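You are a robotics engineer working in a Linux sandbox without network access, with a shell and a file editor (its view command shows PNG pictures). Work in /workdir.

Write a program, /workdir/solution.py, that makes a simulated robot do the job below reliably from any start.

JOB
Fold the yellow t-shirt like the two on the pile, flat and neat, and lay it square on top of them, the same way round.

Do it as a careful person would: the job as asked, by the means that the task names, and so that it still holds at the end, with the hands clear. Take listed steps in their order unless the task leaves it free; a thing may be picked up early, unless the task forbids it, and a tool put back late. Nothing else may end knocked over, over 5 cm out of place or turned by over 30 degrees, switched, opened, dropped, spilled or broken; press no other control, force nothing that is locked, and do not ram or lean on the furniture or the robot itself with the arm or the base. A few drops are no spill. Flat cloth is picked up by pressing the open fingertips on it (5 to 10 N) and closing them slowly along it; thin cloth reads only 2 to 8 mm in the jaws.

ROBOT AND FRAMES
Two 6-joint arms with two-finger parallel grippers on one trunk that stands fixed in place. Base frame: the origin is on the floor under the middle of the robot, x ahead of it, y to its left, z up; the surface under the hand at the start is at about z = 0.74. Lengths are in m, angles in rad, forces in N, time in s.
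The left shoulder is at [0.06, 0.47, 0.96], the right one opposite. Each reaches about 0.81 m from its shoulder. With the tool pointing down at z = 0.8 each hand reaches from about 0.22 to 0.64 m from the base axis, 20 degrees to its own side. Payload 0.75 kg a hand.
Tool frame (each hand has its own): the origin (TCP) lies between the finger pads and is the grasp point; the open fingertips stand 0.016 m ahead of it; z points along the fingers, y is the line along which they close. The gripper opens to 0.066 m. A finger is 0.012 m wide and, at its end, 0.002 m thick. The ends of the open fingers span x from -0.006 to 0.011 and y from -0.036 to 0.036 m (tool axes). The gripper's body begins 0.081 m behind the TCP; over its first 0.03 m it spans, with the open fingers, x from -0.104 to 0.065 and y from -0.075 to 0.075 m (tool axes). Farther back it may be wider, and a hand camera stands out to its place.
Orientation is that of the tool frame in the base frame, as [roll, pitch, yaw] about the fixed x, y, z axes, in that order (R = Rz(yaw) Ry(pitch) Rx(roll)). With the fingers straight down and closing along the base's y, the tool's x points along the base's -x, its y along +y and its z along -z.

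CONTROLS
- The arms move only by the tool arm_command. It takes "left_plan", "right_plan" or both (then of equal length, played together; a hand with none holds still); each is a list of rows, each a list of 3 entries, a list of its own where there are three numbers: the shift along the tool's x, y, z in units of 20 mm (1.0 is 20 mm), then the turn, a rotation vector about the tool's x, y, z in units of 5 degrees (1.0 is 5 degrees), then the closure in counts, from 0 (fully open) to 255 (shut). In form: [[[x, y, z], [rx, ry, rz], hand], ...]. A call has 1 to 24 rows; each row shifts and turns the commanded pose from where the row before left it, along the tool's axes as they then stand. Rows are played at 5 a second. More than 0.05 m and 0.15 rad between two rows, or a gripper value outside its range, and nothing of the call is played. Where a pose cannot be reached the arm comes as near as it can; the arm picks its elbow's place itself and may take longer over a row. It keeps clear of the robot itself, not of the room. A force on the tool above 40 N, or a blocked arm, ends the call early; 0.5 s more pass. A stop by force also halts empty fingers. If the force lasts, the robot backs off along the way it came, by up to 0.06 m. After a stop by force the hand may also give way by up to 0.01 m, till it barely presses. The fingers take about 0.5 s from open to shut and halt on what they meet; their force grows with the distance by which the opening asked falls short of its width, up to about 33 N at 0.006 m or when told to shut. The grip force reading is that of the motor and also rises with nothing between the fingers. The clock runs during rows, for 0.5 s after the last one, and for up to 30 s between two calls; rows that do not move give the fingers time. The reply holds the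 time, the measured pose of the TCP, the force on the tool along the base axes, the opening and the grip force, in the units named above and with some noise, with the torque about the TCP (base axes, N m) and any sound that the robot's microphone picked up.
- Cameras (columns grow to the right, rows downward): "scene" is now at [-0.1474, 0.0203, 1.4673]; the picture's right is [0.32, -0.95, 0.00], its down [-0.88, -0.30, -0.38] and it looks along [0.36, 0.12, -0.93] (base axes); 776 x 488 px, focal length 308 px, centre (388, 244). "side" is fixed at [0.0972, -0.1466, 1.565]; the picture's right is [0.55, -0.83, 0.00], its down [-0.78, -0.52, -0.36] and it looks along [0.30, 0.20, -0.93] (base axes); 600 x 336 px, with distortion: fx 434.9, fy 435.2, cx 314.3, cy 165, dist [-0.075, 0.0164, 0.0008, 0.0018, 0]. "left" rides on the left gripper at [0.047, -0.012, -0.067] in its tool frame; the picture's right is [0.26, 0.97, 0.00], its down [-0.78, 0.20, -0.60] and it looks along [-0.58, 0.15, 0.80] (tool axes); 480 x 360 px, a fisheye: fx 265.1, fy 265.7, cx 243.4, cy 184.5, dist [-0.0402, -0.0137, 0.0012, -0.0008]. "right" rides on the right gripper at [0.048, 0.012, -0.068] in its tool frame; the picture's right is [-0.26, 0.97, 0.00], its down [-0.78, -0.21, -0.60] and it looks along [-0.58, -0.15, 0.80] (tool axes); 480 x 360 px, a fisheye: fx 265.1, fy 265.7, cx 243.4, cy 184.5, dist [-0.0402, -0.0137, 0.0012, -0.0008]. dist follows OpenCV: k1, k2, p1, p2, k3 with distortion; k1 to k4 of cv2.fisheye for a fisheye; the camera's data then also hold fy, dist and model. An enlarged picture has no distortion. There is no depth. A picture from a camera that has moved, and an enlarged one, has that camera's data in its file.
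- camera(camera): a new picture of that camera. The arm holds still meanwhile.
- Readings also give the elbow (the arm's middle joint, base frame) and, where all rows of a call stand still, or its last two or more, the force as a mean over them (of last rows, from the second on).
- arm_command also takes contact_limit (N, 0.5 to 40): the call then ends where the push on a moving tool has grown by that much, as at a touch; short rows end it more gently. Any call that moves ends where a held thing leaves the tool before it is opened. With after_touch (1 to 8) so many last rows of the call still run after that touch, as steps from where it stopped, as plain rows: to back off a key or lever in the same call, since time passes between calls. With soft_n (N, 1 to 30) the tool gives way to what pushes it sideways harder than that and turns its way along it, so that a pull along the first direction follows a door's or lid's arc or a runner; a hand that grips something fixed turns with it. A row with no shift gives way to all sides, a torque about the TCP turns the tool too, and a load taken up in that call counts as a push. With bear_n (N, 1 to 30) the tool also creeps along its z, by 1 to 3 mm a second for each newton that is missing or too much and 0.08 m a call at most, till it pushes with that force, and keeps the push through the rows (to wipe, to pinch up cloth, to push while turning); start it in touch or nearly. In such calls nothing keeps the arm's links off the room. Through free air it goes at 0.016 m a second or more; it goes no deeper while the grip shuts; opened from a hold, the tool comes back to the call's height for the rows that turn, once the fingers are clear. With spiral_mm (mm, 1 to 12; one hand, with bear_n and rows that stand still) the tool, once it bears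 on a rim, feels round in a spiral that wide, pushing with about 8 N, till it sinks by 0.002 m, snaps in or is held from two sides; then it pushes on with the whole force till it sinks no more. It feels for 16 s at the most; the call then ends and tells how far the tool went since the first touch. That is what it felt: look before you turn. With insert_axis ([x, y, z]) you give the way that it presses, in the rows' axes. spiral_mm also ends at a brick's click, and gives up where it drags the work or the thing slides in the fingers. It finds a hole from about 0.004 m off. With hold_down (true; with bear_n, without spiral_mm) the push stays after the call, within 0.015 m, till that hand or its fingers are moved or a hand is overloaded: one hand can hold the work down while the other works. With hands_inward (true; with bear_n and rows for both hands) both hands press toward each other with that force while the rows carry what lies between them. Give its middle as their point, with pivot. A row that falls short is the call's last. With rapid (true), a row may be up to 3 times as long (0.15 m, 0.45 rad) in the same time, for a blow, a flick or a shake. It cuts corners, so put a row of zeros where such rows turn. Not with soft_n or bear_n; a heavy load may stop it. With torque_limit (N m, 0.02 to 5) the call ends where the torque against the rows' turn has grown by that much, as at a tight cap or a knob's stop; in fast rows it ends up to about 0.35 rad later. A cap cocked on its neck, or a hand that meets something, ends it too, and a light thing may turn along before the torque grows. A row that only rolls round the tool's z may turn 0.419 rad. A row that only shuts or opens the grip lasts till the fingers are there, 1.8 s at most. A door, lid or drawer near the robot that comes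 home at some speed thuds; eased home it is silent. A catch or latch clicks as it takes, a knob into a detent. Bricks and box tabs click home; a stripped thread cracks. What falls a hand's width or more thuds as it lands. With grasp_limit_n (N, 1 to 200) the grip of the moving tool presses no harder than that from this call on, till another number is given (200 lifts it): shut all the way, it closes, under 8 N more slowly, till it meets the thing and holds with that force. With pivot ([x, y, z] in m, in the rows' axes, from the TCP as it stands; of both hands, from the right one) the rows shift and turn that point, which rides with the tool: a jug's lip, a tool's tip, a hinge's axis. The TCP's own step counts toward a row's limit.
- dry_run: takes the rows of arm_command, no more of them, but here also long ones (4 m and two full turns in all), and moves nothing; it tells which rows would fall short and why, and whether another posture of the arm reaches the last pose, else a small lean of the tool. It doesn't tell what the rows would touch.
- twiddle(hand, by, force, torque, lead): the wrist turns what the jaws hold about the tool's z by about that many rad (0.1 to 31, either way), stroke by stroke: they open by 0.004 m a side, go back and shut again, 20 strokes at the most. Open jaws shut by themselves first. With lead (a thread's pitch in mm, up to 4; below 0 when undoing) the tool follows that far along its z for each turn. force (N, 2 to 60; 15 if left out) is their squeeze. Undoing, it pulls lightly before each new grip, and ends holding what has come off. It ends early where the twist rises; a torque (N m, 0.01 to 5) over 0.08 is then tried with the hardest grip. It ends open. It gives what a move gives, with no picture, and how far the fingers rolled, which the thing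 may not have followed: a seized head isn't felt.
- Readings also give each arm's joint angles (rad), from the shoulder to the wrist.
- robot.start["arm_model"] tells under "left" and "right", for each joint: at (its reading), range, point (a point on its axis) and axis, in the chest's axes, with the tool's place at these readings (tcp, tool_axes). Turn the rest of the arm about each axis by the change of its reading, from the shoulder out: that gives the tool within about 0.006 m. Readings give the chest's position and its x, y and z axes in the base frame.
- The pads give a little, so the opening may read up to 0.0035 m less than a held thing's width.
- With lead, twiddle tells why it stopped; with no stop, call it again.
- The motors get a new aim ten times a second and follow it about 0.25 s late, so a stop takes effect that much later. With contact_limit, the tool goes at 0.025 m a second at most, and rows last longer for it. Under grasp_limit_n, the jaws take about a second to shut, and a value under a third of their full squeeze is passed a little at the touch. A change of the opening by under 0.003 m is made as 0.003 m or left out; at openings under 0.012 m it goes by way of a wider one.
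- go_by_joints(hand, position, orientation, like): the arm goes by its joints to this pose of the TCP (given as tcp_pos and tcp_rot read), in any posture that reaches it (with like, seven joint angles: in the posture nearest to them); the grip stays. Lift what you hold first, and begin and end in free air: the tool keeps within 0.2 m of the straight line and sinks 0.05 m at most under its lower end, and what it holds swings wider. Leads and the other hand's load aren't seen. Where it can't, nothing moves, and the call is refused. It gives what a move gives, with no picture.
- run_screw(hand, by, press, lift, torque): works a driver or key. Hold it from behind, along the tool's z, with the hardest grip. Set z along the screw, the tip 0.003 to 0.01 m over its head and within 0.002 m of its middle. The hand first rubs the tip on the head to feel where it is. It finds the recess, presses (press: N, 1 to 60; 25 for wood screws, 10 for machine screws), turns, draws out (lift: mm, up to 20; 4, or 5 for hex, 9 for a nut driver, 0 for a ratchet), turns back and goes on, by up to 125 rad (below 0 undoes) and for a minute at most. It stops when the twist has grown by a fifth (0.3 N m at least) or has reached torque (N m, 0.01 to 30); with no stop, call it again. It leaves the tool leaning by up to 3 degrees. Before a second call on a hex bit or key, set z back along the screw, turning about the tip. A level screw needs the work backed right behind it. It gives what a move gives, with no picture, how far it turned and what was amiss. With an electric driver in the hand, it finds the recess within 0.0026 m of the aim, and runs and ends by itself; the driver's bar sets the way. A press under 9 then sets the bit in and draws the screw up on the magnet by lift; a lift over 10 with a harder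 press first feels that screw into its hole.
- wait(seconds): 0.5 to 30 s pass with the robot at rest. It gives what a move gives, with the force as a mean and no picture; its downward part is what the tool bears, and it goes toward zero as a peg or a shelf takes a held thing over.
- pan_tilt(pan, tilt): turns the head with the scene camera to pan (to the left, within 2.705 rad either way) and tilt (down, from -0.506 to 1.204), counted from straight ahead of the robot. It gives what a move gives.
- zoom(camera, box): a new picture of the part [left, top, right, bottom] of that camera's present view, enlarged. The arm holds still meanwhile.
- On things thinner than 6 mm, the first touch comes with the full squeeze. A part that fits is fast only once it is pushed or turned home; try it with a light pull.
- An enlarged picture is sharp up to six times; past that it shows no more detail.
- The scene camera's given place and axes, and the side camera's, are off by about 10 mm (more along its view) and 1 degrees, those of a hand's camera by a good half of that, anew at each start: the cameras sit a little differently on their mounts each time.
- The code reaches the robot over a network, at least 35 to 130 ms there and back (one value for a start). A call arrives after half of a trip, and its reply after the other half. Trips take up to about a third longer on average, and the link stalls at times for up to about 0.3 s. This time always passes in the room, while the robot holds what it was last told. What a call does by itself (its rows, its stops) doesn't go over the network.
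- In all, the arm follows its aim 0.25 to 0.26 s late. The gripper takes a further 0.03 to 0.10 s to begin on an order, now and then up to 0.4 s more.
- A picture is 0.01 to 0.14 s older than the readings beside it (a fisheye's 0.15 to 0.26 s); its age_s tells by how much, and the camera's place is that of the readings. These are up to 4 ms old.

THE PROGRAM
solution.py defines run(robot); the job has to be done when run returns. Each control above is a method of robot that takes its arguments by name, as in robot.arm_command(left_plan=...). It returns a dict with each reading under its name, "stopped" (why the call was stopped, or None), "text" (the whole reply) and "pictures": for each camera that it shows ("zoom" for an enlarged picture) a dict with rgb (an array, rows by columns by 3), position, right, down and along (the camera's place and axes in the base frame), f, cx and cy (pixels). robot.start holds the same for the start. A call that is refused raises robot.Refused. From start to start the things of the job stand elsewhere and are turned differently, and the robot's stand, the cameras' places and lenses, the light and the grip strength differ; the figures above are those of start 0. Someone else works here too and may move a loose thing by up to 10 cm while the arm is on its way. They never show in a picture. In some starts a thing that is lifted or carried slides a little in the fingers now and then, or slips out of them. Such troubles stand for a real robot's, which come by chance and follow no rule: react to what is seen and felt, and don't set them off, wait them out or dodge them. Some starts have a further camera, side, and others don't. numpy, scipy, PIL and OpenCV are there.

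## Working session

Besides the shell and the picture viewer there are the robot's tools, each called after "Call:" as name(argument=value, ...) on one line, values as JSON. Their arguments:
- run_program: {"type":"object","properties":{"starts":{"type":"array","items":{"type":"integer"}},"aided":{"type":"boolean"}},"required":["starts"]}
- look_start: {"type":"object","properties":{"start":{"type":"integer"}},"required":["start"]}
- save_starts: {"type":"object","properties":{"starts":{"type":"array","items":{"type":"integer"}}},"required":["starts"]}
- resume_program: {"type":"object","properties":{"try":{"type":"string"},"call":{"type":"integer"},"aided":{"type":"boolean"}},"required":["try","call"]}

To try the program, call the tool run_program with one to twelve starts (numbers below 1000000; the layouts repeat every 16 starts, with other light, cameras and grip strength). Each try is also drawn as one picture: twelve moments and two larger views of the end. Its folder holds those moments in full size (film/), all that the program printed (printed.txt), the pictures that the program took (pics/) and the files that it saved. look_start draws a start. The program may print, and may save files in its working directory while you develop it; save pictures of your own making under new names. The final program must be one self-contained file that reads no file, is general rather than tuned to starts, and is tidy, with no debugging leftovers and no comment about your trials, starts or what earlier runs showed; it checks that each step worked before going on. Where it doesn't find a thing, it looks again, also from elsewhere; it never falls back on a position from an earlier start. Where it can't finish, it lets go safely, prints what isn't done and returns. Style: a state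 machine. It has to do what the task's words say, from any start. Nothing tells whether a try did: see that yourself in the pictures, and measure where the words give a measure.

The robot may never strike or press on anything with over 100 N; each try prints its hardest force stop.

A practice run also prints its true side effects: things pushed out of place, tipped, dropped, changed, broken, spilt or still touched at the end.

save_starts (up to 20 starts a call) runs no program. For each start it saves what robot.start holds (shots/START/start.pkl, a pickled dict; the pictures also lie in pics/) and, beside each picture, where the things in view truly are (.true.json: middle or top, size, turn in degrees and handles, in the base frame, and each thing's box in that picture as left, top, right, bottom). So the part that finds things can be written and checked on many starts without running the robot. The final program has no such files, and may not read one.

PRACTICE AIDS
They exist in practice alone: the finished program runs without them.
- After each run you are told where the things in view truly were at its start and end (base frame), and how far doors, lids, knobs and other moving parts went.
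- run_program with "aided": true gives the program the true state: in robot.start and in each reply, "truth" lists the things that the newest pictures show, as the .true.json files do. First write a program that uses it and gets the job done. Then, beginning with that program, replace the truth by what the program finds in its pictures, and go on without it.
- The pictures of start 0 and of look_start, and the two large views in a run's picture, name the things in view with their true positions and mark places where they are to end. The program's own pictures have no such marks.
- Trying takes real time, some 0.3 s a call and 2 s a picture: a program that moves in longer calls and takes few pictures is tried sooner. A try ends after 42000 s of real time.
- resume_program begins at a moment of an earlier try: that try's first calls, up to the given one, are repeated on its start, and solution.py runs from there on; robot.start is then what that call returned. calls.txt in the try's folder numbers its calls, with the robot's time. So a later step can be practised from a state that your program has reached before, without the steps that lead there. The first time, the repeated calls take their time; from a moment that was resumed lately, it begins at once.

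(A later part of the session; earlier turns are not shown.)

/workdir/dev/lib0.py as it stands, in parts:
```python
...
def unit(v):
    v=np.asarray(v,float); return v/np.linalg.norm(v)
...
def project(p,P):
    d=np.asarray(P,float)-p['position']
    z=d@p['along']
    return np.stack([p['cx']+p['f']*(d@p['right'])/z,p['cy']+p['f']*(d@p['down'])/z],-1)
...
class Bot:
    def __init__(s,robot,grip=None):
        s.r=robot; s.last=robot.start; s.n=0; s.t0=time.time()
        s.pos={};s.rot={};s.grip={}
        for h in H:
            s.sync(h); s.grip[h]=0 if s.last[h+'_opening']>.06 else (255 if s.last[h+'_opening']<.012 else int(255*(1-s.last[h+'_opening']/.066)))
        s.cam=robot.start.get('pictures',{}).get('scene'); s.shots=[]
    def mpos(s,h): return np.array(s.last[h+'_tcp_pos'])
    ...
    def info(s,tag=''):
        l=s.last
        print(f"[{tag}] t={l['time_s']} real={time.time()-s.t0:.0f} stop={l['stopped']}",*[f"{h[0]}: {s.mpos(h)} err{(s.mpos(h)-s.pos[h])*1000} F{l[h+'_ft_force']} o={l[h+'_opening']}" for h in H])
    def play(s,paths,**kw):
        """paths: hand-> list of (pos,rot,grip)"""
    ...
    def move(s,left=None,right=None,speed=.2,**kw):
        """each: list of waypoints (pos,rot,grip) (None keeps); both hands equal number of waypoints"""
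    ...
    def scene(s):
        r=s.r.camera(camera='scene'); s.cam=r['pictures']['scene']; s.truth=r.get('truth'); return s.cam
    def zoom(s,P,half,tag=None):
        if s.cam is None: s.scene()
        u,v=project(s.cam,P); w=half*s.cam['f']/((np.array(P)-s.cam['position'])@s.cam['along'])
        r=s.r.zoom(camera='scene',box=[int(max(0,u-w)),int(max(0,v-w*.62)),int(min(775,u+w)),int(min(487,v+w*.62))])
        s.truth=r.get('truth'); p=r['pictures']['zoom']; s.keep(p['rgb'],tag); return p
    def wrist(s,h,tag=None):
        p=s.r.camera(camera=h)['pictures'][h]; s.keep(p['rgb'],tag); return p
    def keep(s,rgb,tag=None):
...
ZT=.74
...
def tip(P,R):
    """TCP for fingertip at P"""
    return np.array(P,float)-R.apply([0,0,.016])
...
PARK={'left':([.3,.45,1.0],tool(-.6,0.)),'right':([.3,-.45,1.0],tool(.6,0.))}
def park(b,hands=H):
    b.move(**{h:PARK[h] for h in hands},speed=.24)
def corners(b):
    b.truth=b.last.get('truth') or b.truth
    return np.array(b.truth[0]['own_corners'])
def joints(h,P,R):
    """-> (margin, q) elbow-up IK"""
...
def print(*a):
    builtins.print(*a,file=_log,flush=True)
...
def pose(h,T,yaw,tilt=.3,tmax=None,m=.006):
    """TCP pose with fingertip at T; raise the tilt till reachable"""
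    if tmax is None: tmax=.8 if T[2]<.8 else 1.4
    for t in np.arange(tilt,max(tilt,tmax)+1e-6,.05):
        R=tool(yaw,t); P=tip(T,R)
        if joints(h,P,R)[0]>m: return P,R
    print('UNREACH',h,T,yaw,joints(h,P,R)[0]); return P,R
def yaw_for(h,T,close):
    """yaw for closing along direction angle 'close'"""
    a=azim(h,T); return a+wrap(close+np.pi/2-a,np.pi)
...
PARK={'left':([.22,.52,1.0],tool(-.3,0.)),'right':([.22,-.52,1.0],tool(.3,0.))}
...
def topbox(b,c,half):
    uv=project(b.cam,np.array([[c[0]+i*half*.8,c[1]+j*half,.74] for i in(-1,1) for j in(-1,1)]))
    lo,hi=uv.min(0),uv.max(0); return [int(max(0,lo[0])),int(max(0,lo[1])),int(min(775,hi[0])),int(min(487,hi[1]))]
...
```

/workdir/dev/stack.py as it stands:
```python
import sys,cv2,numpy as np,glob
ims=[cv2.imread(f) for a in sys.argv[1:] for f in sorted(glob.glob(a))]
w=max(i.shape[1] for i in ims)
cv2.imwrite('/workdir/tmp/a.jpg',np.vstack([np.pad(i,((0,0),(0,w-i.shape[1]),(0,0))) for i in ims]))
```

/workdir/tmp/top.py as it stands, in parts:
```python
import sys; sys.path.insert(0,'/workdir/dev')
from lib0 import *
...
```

Call:
save_starts(starts=[100,101,102,103,104,105,106,107,108,109,110,111,112,113,114,115,116,117,118,119])

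```text
shots/100: start.pkl, pics/000_scene.true.json, pics/000_right.true.json, pics/000_left.true.json, pics/000_side.true.json
shots/101: start.pkl, pics/000_scene.true.json, pics/000_right.true.json, pics/000_left.true.json, pics/000_side.true.json
shots/102: start.pkl, pics/000_scene.true.json, pics/000_right.true.json, pics/000_left.true.json, pics/000_side.true.json
shots/103: start.pkl, pics/000_scene.true.json, pics/000_right.true.json, pics/000_left.true.json, pics/000_side.true.json
shots/104: start.pkl, pics/000_scene.true.json, pics/000_right.true.json, pics/000_left.true.json, pics/000_side.true.json
shots/105: start.pkl, pics/000_scene.true.json, pics/000_right.true.json, pics/000_left.true.json, pics/000_side.true.json
shots/106: start.pkl, pics/000_scene.true.json, pics/000_right.true.json, pics/000_left.true.json, pics/000_side.true.json
shots/107: start.pkl, pics/000_scene.true.json, pics/000_right.true.json, pics/000_left.true.json, pics/000_side.true.json
shots/108: start.pkl, pics/000_scene.true.json, pics/000_right.true.json, pics/000_left.true.json, pics/000_side.true.json
shots/109: start.pkl, pics/000_scene.true.json, pics/000_right.true.json, pics/000_left.true.json, pics/000_side.true.json
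shots/110: start.pkl, pics/000_scene.true.json, pics/000_right.true.json, pics/000_left.true.json, pics/000_side.true.json
shots/111: start.pkl, pics/000_scene.true.json, pics/000_right.true.json, pics/000_left.true.json, pics/000_side.true.json
shots/112: start.pkl, pics/000_scene.true.json, pics/000_right.true.json, pics/000_left.true.json, pics/000_side.true.json
shots/113: start.pkl, pics/000_scene.true.json, pics/000_right.true.json, pics/000_left.true.json, pics/000_side.true.json
shots/114: start.pkl, pics/000_scene.true.json, pics/000_right.true.json, pics/000_left.true.json, pics/000_side.true.json
shots/115: start.pkl, pics/000_scene.true.json, pics/000_right.true.json, pics/000_left.true.json, pics/000_side.true.json
shots/116: start.pkl, pics/000_scene.true.json, pics/000_right.true.json, pics/000_left.true.json, pics/000_side.true.json
shots/117: start.pkl, pics/000_scene.true.json, pics/000_right.true.json, pics/000_left.true.json, pics/000_side.true.json
shots/118: start.pkl, pics/000_scene.true.json, pics/000_right.true.json, pics/000_left.true.json, pics/000_side.true.json
shots/119: start.pkl, pics/000_scene.true.json, pics/000_right.true.json, pics/000_left.true.json, pics/000_side.true.json
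```

Call:
save_starts(starts=[120,121,122,123,124,125,126,127,128,129,130,131,132,133,134,135,136,137,138,139])

```text
shots/120: start.pkl, pics/000_scene.true.json, pics/000_right.true.json, pics/000_left.true.json, pics/000_side.true.json
shots/121: start.pkl, pics/000_scene.true.json, pics/000_right.true.json, pics/000_left.true.json, pics/000_side.true.json
shots/122: start.pkl, pics/000_scene.true.json, pics/000_right.true.json, pics/000_left.true.json, pics/000_side.true.json
shots/123: start.pkl, pics/000_scene.true.json, pics/000_right.true.json, pics/000_left.true.json, pics/000_side.true.json
shots/124: start.pkl, pics/000_scene.true.json, pics/000_right.true.json, pics/000_left.true.json, pics/000_side.true.json
shots/125: start.pkl, pics/000_scene.true.json, pics/000_right.true.json, pics/000_left.true.json, pics/000_side.true.json
shots/126: start.pkl, pics/000_scene.true.json, pics/000_right.true.json, pics/000_left.true.json, pics/000_side.true.json
shots/127: start.pkl, pics/000_scene.true.json, pics/000_right.true.json, pics/000_left.true.json, pics/000_side.true.json
shots/128: start.pkl, pics/000_scene.true.json, pics/000_right.true.json, pics/000_left.true.json, pics/000_side.true.json
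shots/129: start.pkl, pics/000_scene.true.json, pics/000_right.true.json, pics/000_left.true.json, pics/000_side.true.json
shots/130: start.pkl, pics/000_scene.true.json, pics/000_right.true.json, pics/000_left.true.json, pics/000_side.true.json
shots/131: start.pkl, pics/000_scene.true.json, pics/000_right.true.json, pics/000_left.true.json, pics/000_side.true.json
shots/132: start.pkl, pics/000_scene.true.json, pics/000_right.true.json, pics/000_left.true.json, pics/000_side.true.json
shots/133: start.pkl, pics/000_scene.true.json, pics/000_right.true.json, pics/000_left.true.json, pics/000_side.true.json
shots/134: start.pkl, pics/000_scene.true.json, pics/000_right.true.json, pics/000_left.true.json, pics/000_side.true.json
shots/135: start.pkl, pics/000_scene.true.json, pics/000_right.true.json, pics/000_left.true.json, pics/000_side.true.json
shots/136: start.pkl, pics/000_scene.true.json, pics/000_right.true.json, pics/000_left.true.json, pics/000_side.true.json
shots/137: start.pkl, pics/000_scene.true.json, pics/000_right.true.json, pics/000_left.true.json, pics/000_side.true.json
shots/138: start.pkl, pics/000_scene.true.json, pics/000_right.true.json, pics/000_left.true.json, pics/000_side.true.json
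shots/139: start.pkl, pics/000_scene.true.json, pics/000_right.true.json, pics/000_left.true.json, pics/000_side.true.json
```

```bash
cd /workdir/tmp; cat > m2.py <<'E'
import sys; sys.path.insert(0,'/workdir/dev')
from lib0 import *
import json
ims=[]
for s in range(100,140):
    d=pickle.load(open(f'/workdir/shots/{s}/start.pkl','rb')); p=d['pictures']['scene']; r=.006
    X,Y=np.meshgrid(np.arange(1.0,.1,-r),np.arange(.6,-.66,-r),indexing='ij')
    uv=project(p,np.stack([X,Y,X*0+.74],-1)).astype(np.float32)
    im=cv2.remap(p['rgb'][:,:,::-1].copy(),uv[...,0],uv[...,1],cv2.INTER_LINEAR)
    cv2.putText(im,f"{s}/{s%16} {'S' if 'side' in d['pictures'] else ''}",(2,14),0,.45,(0,255,0),1); ims.append(im)
cv2.imwrite('a.jpg',np.vstack([np.hstack(ims[i:i+8]) for i in range(0,40,8)]))
E
python3 m2.py
```

```text
(no output)
```

View /workdir/tmp/a.jpg

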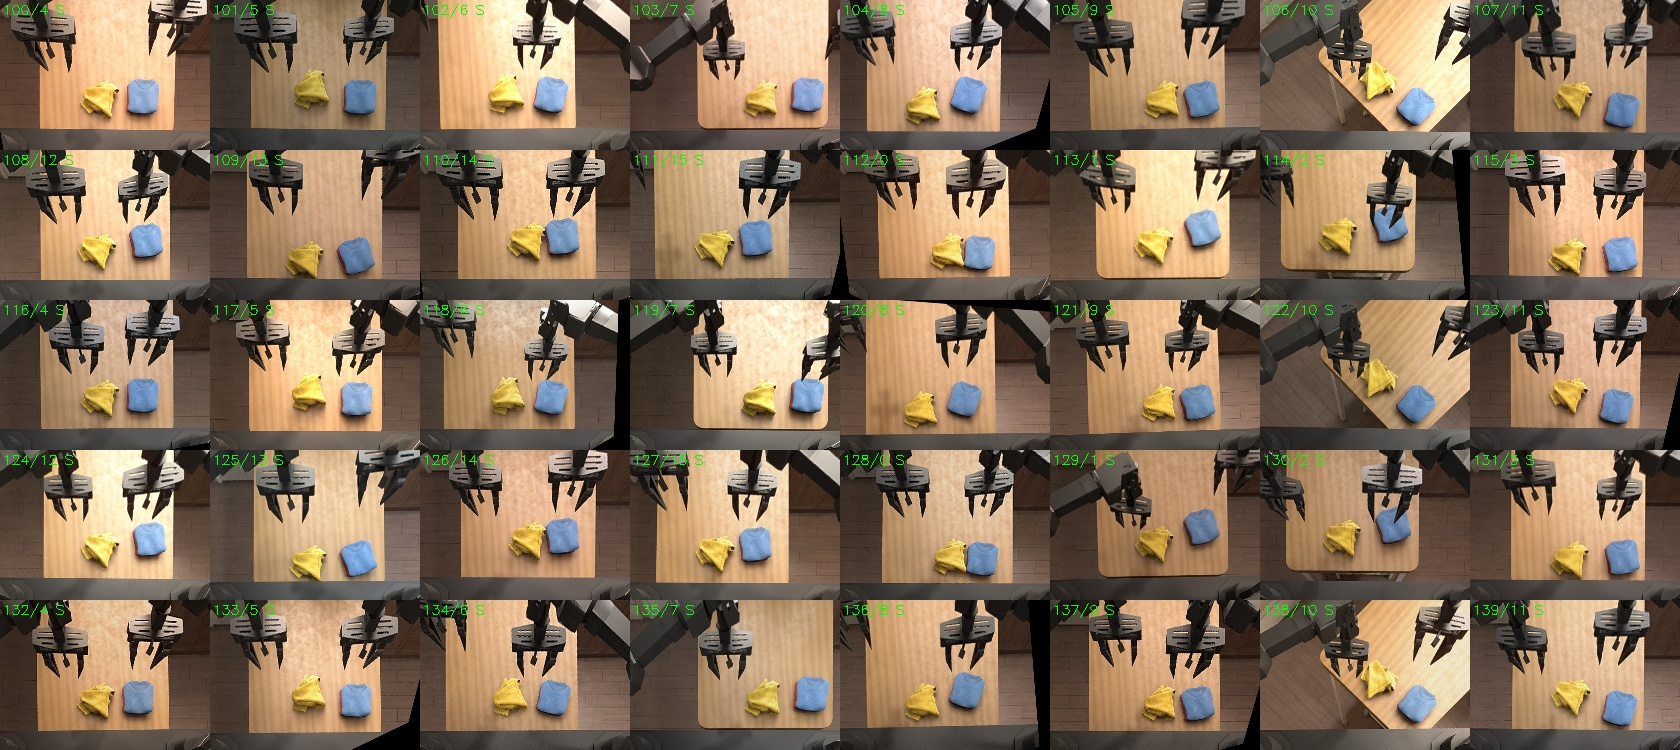

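```bash
cd /workdir/tmp; cat > f1.py <<'E'
import sys; sys.path.insert(0,'/workdir/dev')
from lib0 import *
rows=[]
for s in (14,0,2,11):
    D=pickle.load(open(f'/workdir/runs/005_start{s}/data.pkl','rb'))
    im=cv2.GaussianBlur(D['heap']['rgb'].astype(np.float32),(0,0),1.2); R,G,B=im.transpose(2,0,1)
    f1=(G-B)/(G+10); f2=G/(R+5); f3=(2*G-R-B)/(G+10)
    t=[im[:,:,::-1].astype(np.uint8)]+[cv2.applyColorMap(np.clip((f-a)/(b-a)*255,0,255).astype(np.uint8),cv2.COLORMAP_JET) for f,a,b in((f1,0,1),(f2,.6,1.1),(f3,-.2,.8))]
    rows.append(np.hstack([cv2.resize(x,(420,264)) for x in t]))
cv2.imwrite('a.jpg',np.vstack(rows))
E
python3 f1.py
```

```text
(no output)
```

View /workdir/tmp/a.jpg

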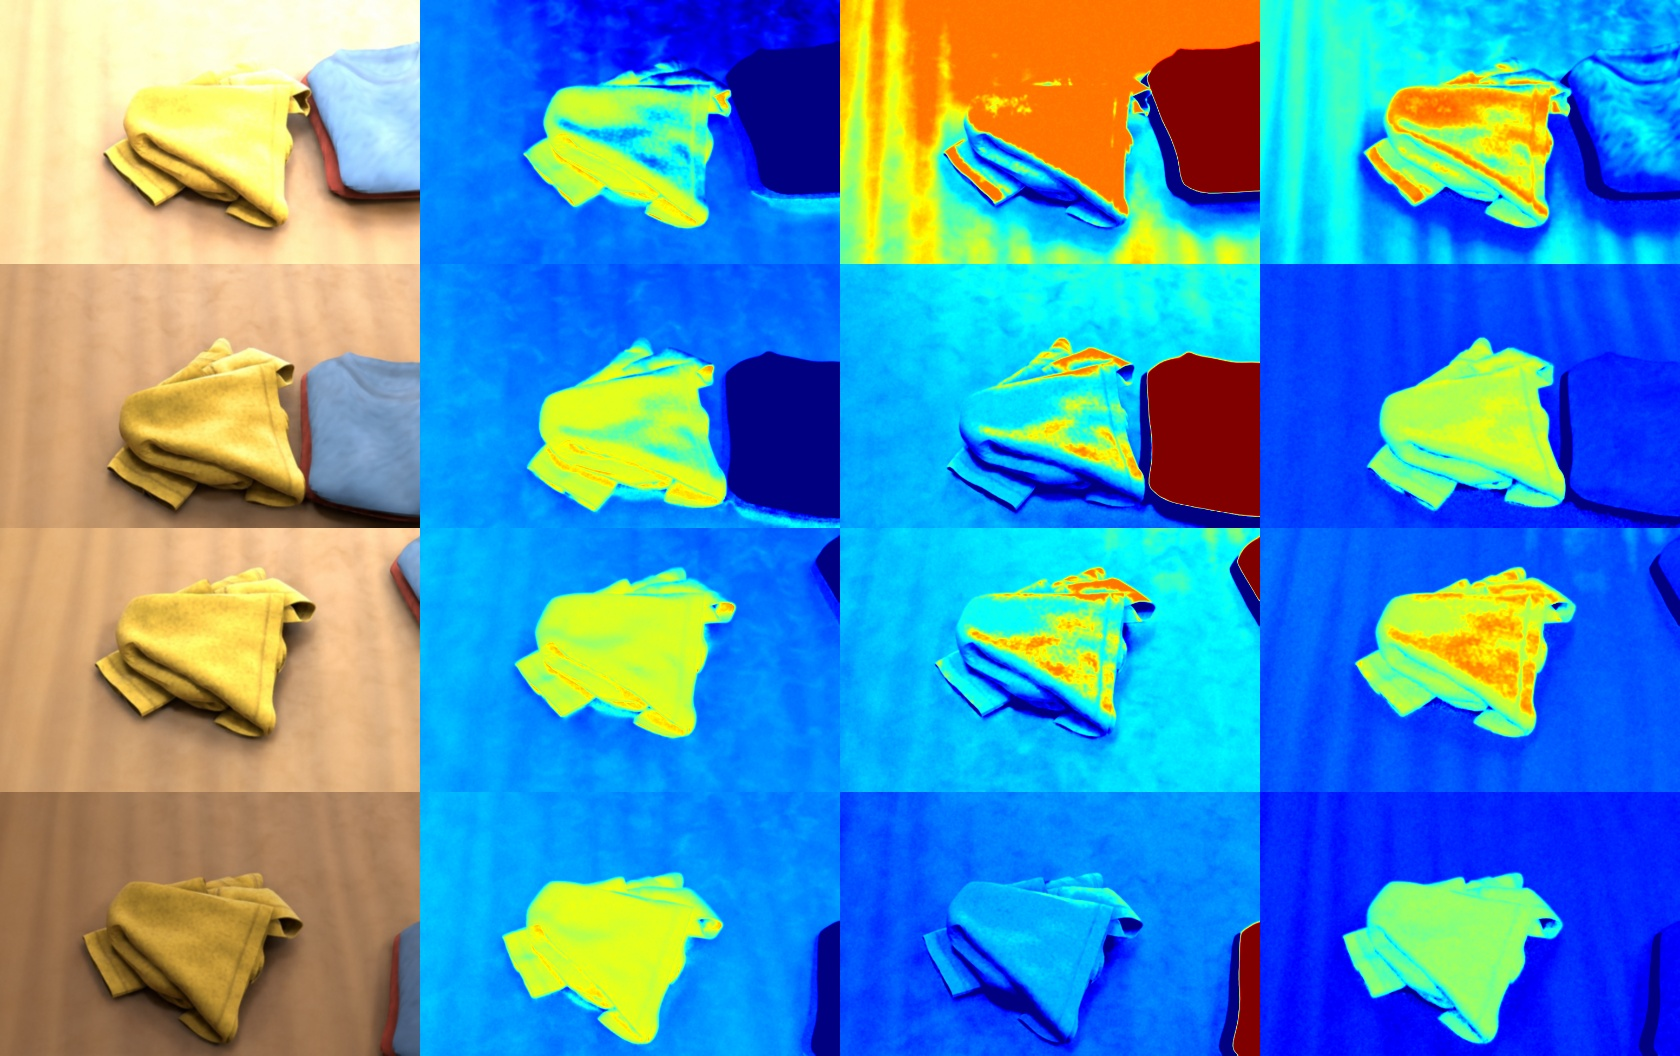

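```bash
cd /workdir; cat >> dev/lib0.py <<'E'
def resumed(robot,cmd=None):
    robot.start=robot.wait(seconds=.5); b=Bot(robot); b.scene()
    for h,(p,R) in (cmd or {}).items(): b.pos[h]=np.array(p,float); b.rot[h]=R
    return b
class Top:
    def __init__(s,b,c,tag=None,half=.29,res=.00125,z=.745):
        r=b.r.zoom(camera='scene',box=topbox(b,c,half)); p=r['pictures']['zoom']; b.truth=r.get('truth'); s.p=p
        n=int(half/res); s.c=np.array(c[:2]); s.n=n; s.res=res
        g=(n-np.arange(2*n))*res; X,Y=np.meshgrid(c[0]+g,c[1]+g,indexing='ij')
        uv=project(p,np.stack([X,Y,X*0+z],-1)).astype(np.float32)
        s.rgb=cv2.remap(p['rgb'],uv[...,0],uv[...,1],cv2.INTER_LINEAR)
        R,G,B=cv2.GaussianBlur(s.rgb.astype(np.float32),(0,0),1).transpose(2,0,1); f=(2*G-R-B)/(G+10)
        m=((f>np.median(f[s.rgb[...,0]>60][::7]).clip(-.1,.12)+.18)&(G>40)).astype(np.uint8)
        m=cv2.morphologyEx(m,cv2.MORPH_OPEN,np.ones((3,3)))
        cs=cv2.findContours(m,cv2.RETR_EXTERNAL,cv2.CHAIN_APPROX_NONE)[0]; k=max(cs,key=cv2.contourArea)[:,0]
        s.out=s.c+(n-k[:,::-1])*res
        b.keep(s.rgb[int(n*.2):int(n*1.8)],tag)
def pinch2(b,G,opening=.032,press=.006,tilt=.3,n=3,up=.07,tag=None,anchor=1.):
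    """G: hand->(xy of the anchored fingertip, unit dir from it to the sweeping finger)"""
    g0=int(255*(1-opening/.066)); C={};R={};D={}
    for h,(p,d) in G.items():
        D[h]=np.r_[d[:2],0]; C[h]=np.r_[p[:2],ZT]+D[h]*opening/2
        R[h]=pose(h,C[h]-[0,0,press],yaw_for(h,C[h],np.arctan2(d[1],d[0])),tilt)[1]
    b.move(**{h:[(tip(C[h]+[0,0,up],R[h]),R[h],g0),(tip(C[h]+[0,0,.025],R[h]),)] for h in G},speed=.24)
    off={h:np.r_[(b.mpos(h)-b.pos[h])[:2],0]*.7 for h in G}
    P={}
    for h in G:
        T=tip(C[h],R[h])-off[h]
        P[h]=[(T+[0,0,z],R[h],g0) for z in (.01,-press,-press+.001)]
        P[h]+=[(T+[0,0,-press+.001]-D[h]*anchor*opening/2*(i+1)/n,R[h],g0+(255-g0)*(i+1)/n) for i in range(n)]
        E=P[h][-1][0]; P[h]+=[(E+[0,0,z],R[h],255) for z in (.002,.006,.015)]
    b.play(P); b.info('pinched')
    if tag:
        for h in G: b.wrist(h,tag)
    return R
def arc(A,B,R,h,n=6,z0=.01,z1=.012):
    A=np.r_[A[:2],ZT+z0];B=np.r_[B[:2],ZT+z1]
    return [(tip(A+(B-A)*(1-np.cos(a))/2+[0,0,h*np.sin(a)],R),R,255) for a in np.linspace(0,np.pi,n+1)[1:]]
def letgo(P,d,sweep=.025,g=170,up=.08):
    E,R,_=P[-1]; d=np.r_[d[:2],0]
    return P+[(E+d*sweep*f+[0,0,z],R,g) for f,z in((.1,0),(.4,0),(.8,0),(1,.01),(1,.04),(1,up))]
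E
cat > solution.py <<'E'
import sys; sys.path.insert(0,'/workdir/dev')
from lib0 import *
def run(robot):
    b=resumed(robot,PARK)
    T=Top(b,[.43,.085],'flat')
    c=corners(b)[:,:2]; neck=np.array(b.truth[0]['neck'])[:2]; hem=c[:2][np.argsort(-c[:2,1])]
    hm=hem.mean(0); v=unit(hm-neck); u=np.array([-v[1],v[0]])
    o=T.out; seen=[o[np.argmax(o@(v+s*u))] for s in(1,-1)]; sh=(hem-seen).mean(0); print('cam offset',hem-seen); o=o+sh
    U=(o-neck)@u; V=(o-neck)@v; print('extent',U.min(),U.max(),V.min(),V.max())
    W=.088; G={};E={}
    for h,s in zip(H,(1,-1)):
        k=s*U>(s*U).max()-.012; a=(s*U).max()-.025; vv=V[k].mean()
        G[h]=(neck+u*s*a+v*vv,u*s); E[h]=neck+u*s*(2*W-a-.005)+v*vv
    R=pinch2(b,G,tilt=.3,tag='sleeve')
    for h in H:
        b.play({h:letgo(arc(G[h][0],E[h],R[h],.055,7),-G[h][1])}); b.info('folded'); b.move(**{h:(b.pos[h]+np.r_[G[h][1]*.2,.08],)},speed=.24)
    park(b); T=Top(b,[.43,.085],'sleeves')
    c=corners(b)[:,:2]; hem=c[:2][np.argsort(-c[:2,1])]
    G={};E={}
    for i,(h,s) in enumerate(zip(H,(1,-1))):
        G[h]=(hem[i]-u*s*.02-v*.02,u*s); E[h]=G[h][0]-u*s*(2*(.124-W)+.005)
    R=pinch2(b,G,tilt=.7,tag='hem')
    b.play({h:letgo(arc(G[h][0],E[h],R[h],.025,5),-G[h][1]) for h in H}); b.info('folded')
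    park(b); T=Top(b,[.43,.085],'hems'); b.zoom([.43,.085,.74],.22)
    b.info('end')
E
```

```text
(no output)
```

Call:
resume_program(try="006_start20", call=21, aided=true)

```text
start 20: the program crashed; ended at 63 s after 15 calls; force stops 1, the hardest at 72 N; side effects: child pile was pushed out of place; child pile is still touched; picture: runs/009_start20/film.png
truly, at the start (base frame, m): yellow t-shirt middle [0.391, -0.001, 0.763], its own corners (two of the hem, then the upper outer ends) [[0.3, -0.007, 0.742], [0.36, -0.076, 0.755], [0.432, -0.097, 0.752], [0.372, 0.105, 0.741]], the middle of its top edge [0.491, -0.052, 0.755], 24% lying open; folded blue t-shirt middle [0.399, -0.245, 0.77], turned -92.0 degrees; folded red t-shirt middle [0.404, -0.24, 0.75], turned -95.0 degrees
truly, at the end (base frame, m): yellow t-shirt middle [0.427, 0.068, 0.747], its own corners (two of the hem, then the upper outer ends) [[0.627, 0.156, 0.752], [0.623, -0.003, 0.759], [0.355, -0.021, 0.776], [0.363, 0.038, 0.763]], the middle of its top edge [0.247, 0.076, 0.742], 62% lying open; folded blue t-shirt middle [0.456, -0.183, 0.775], turned -88.0 degrees; folded red t-shirt middle [0.403, -0.242, 0.75], turned -95.0 degrees
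Traceback (most recent call last):
  File "solution.py", line 22, in run
    R=pinch2(b,G,tilt=.7,tag='hem')
  File "/workdir/dev/lib0.py", line 205, in pinch2
    b.play(P); b.info('pinched')
    ~~~~~~^^^
  File "/workdir/dev/lib0.py", line 45, in play
    s.last=s.r.arm_command(**a,**kw)
           ~~~~~~~~~~~~~~~^^^^^^^^^^
Refused: row 1 steps farther than a row can; nothing moved
```

```bash
cd /workdir; d=$(ls -d runs/007*); echo $d; cut -c1-230 $d/log.txt; cp $d/mont0.jpg tmp/a.jpg
```

```text
ls: cannot access 'runs/007*': No such file or directory
cut: /log.txt: No such file or directory
cp: cannot stat '/mont0.jpg': No such file or directory
```

View /workdir/tmp/a.jpg

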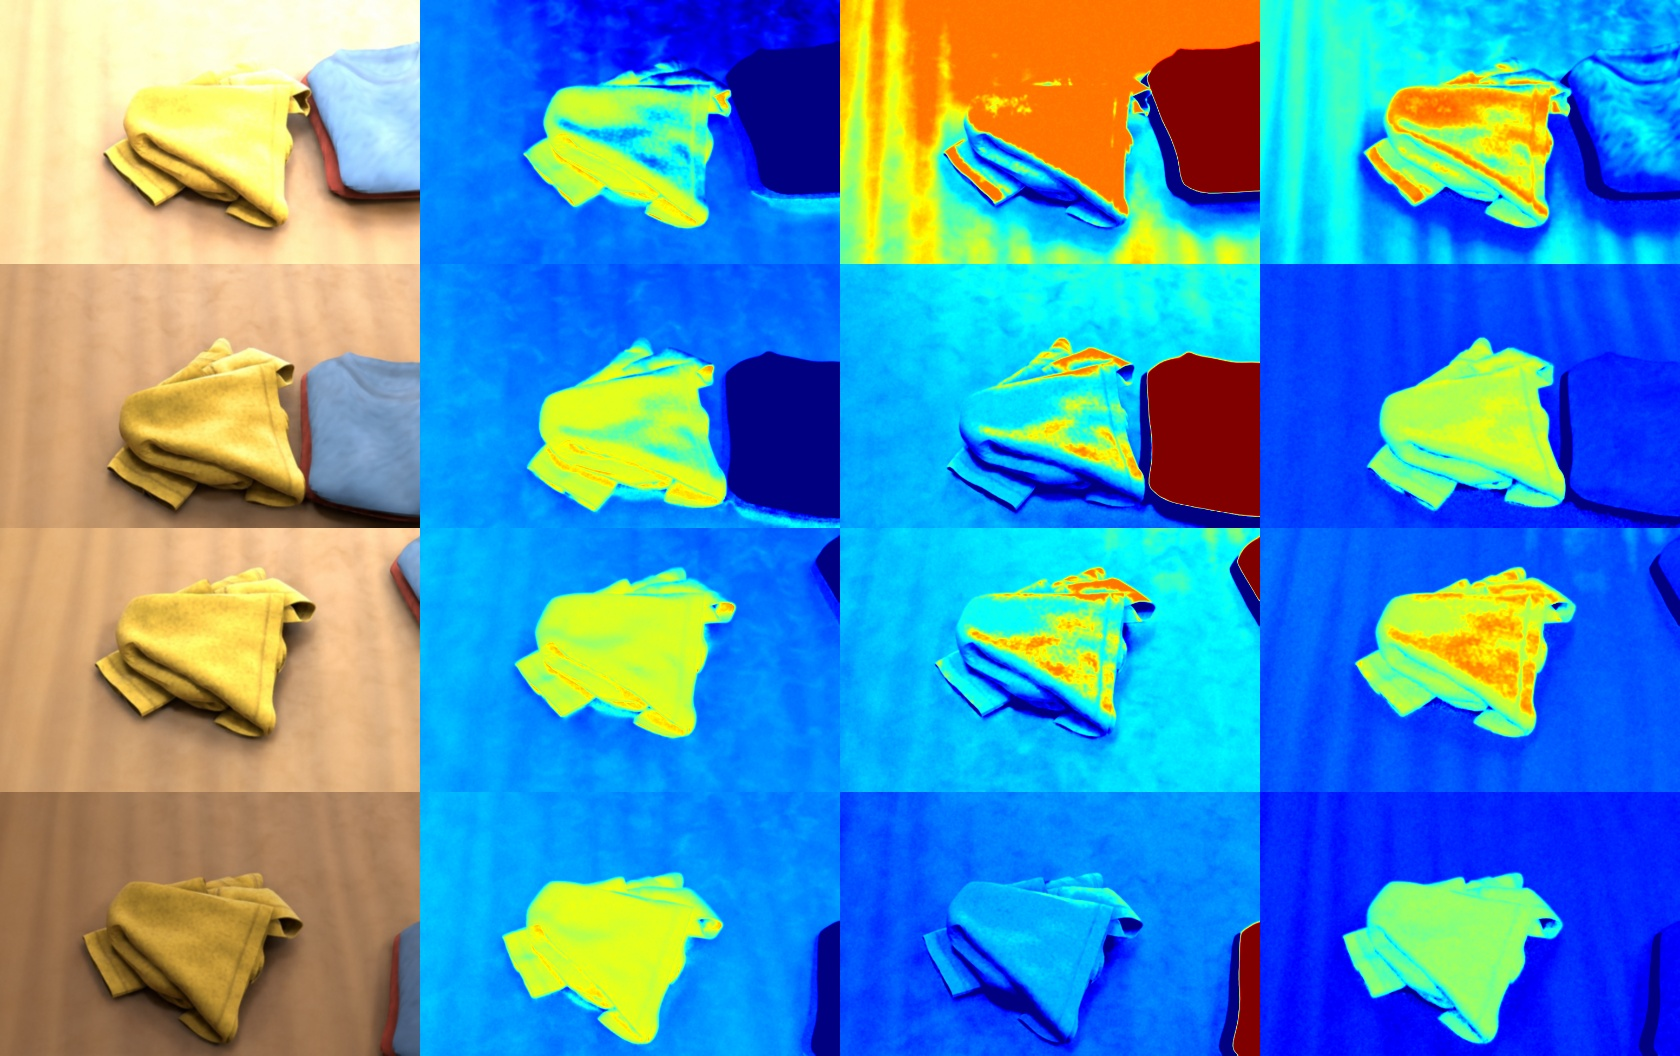

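```bash
cd /workdir; cat > dev/last.sh <<'E'
#!/bin/bash
cd /workdir; d=$(ls -d runs/* | tail -1); echo $d; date; cut -c1-${1:-215} $d/log.txt; rm -f tmp/a.jpg; python3 dev/stack.py "$d/mont*.jpg"
E
chmod +x dev/last.sh; dev/last.sh
```

```text
runs/009_start20
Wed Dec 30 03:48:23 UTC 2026
   truth flat {'own_corners': [[0.617, 0.226, 0.744], [0.623, -0.062, 0.742], [0.364, -0.088, 0.742], [0.356, 0.257, 0.743]], 'neck': [0.248, 0.078, 0.742], 'lies_open': 0.94, 'top_z': 0.772}
cam offset [[-0.027 -0.002]
 [-0.031 -0.002]]
extent -0.19709882107039872 0.19544569082889449 -0.02358734612877941 0.37778730047513376
[pinched] t=47.2 real=70 stop=None l: [0.358 0.25  0.763] err[ 1.658  0.187 -2.585] F[4.8, -3.5, -7.4] o=0.0038 r: [ 0.359 -0.095  0.759] err[ 3.181 -2.952 -6.485] F[3.6, 4.3, -5.0] o=0.0028
   truth sleeve {'own_corners': [[0.617, 0.226, 0.744], [0.623, -0.062, 0.742], [0.364, -0.088, 0.742], [0.356, 0.257, 0.743]], 'neck': [0.248, 0.078, 0.742], 'lies_open': 0.94, 'top_z': 0.772}
   truth sleeve {'own_corners': [[0.617, 0.226, 0.744], [0.623, -0.062, 0.742], [0.364, -0.088, 0.742], [0.356, 0.257, 0.743]], 'neck': [0.248, 0.078, 0.742], 'lies_open': 0.94, 'top_z': 0.772}
[folded] t=50.7 real=153 stop=None l: [0.361 0.06  0.835] err[  1.432   5.049 -12.285] F[0.0, -0.6, -6.2] o=0.0218 r: [ 0.359 -0.094  0.759] err[ 3.081 -2.752 -5.785] F[3.2, 4.0, -3.6] o=0.0028
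[folded] t=54.7 real=232 stop=None l: [0.359 0.254 0.925] err[ 2.083 -0.64  -1.885] F[6.0, -6.0, -2.8] o=0.0218 r: [0.357 0.08  0.769] err[  3.226 -25.04  -77.985] F[-8.8, -19.9, 3.3] o=0.0218
   truth sleeves {'own_corners': [[0.627, 0.156, 0.752], [0.623, -0.003, 0.759], [0.355, -0.021, 0.776], [0.363, 0.038, 0.763]], 'neck': [0.247, 0.076, 0.742], 'lies_open': 0.62, 'top_z': 0.779}
UNREACH right [0.603 0.001 0.734] 0.010752273791101219 -0.04006121129174189
STOP stopped in row 15 (right hand): the force on the tool passed its limit at 72 N (the readings are from after the stop); the commanded pose is now the measured one
```

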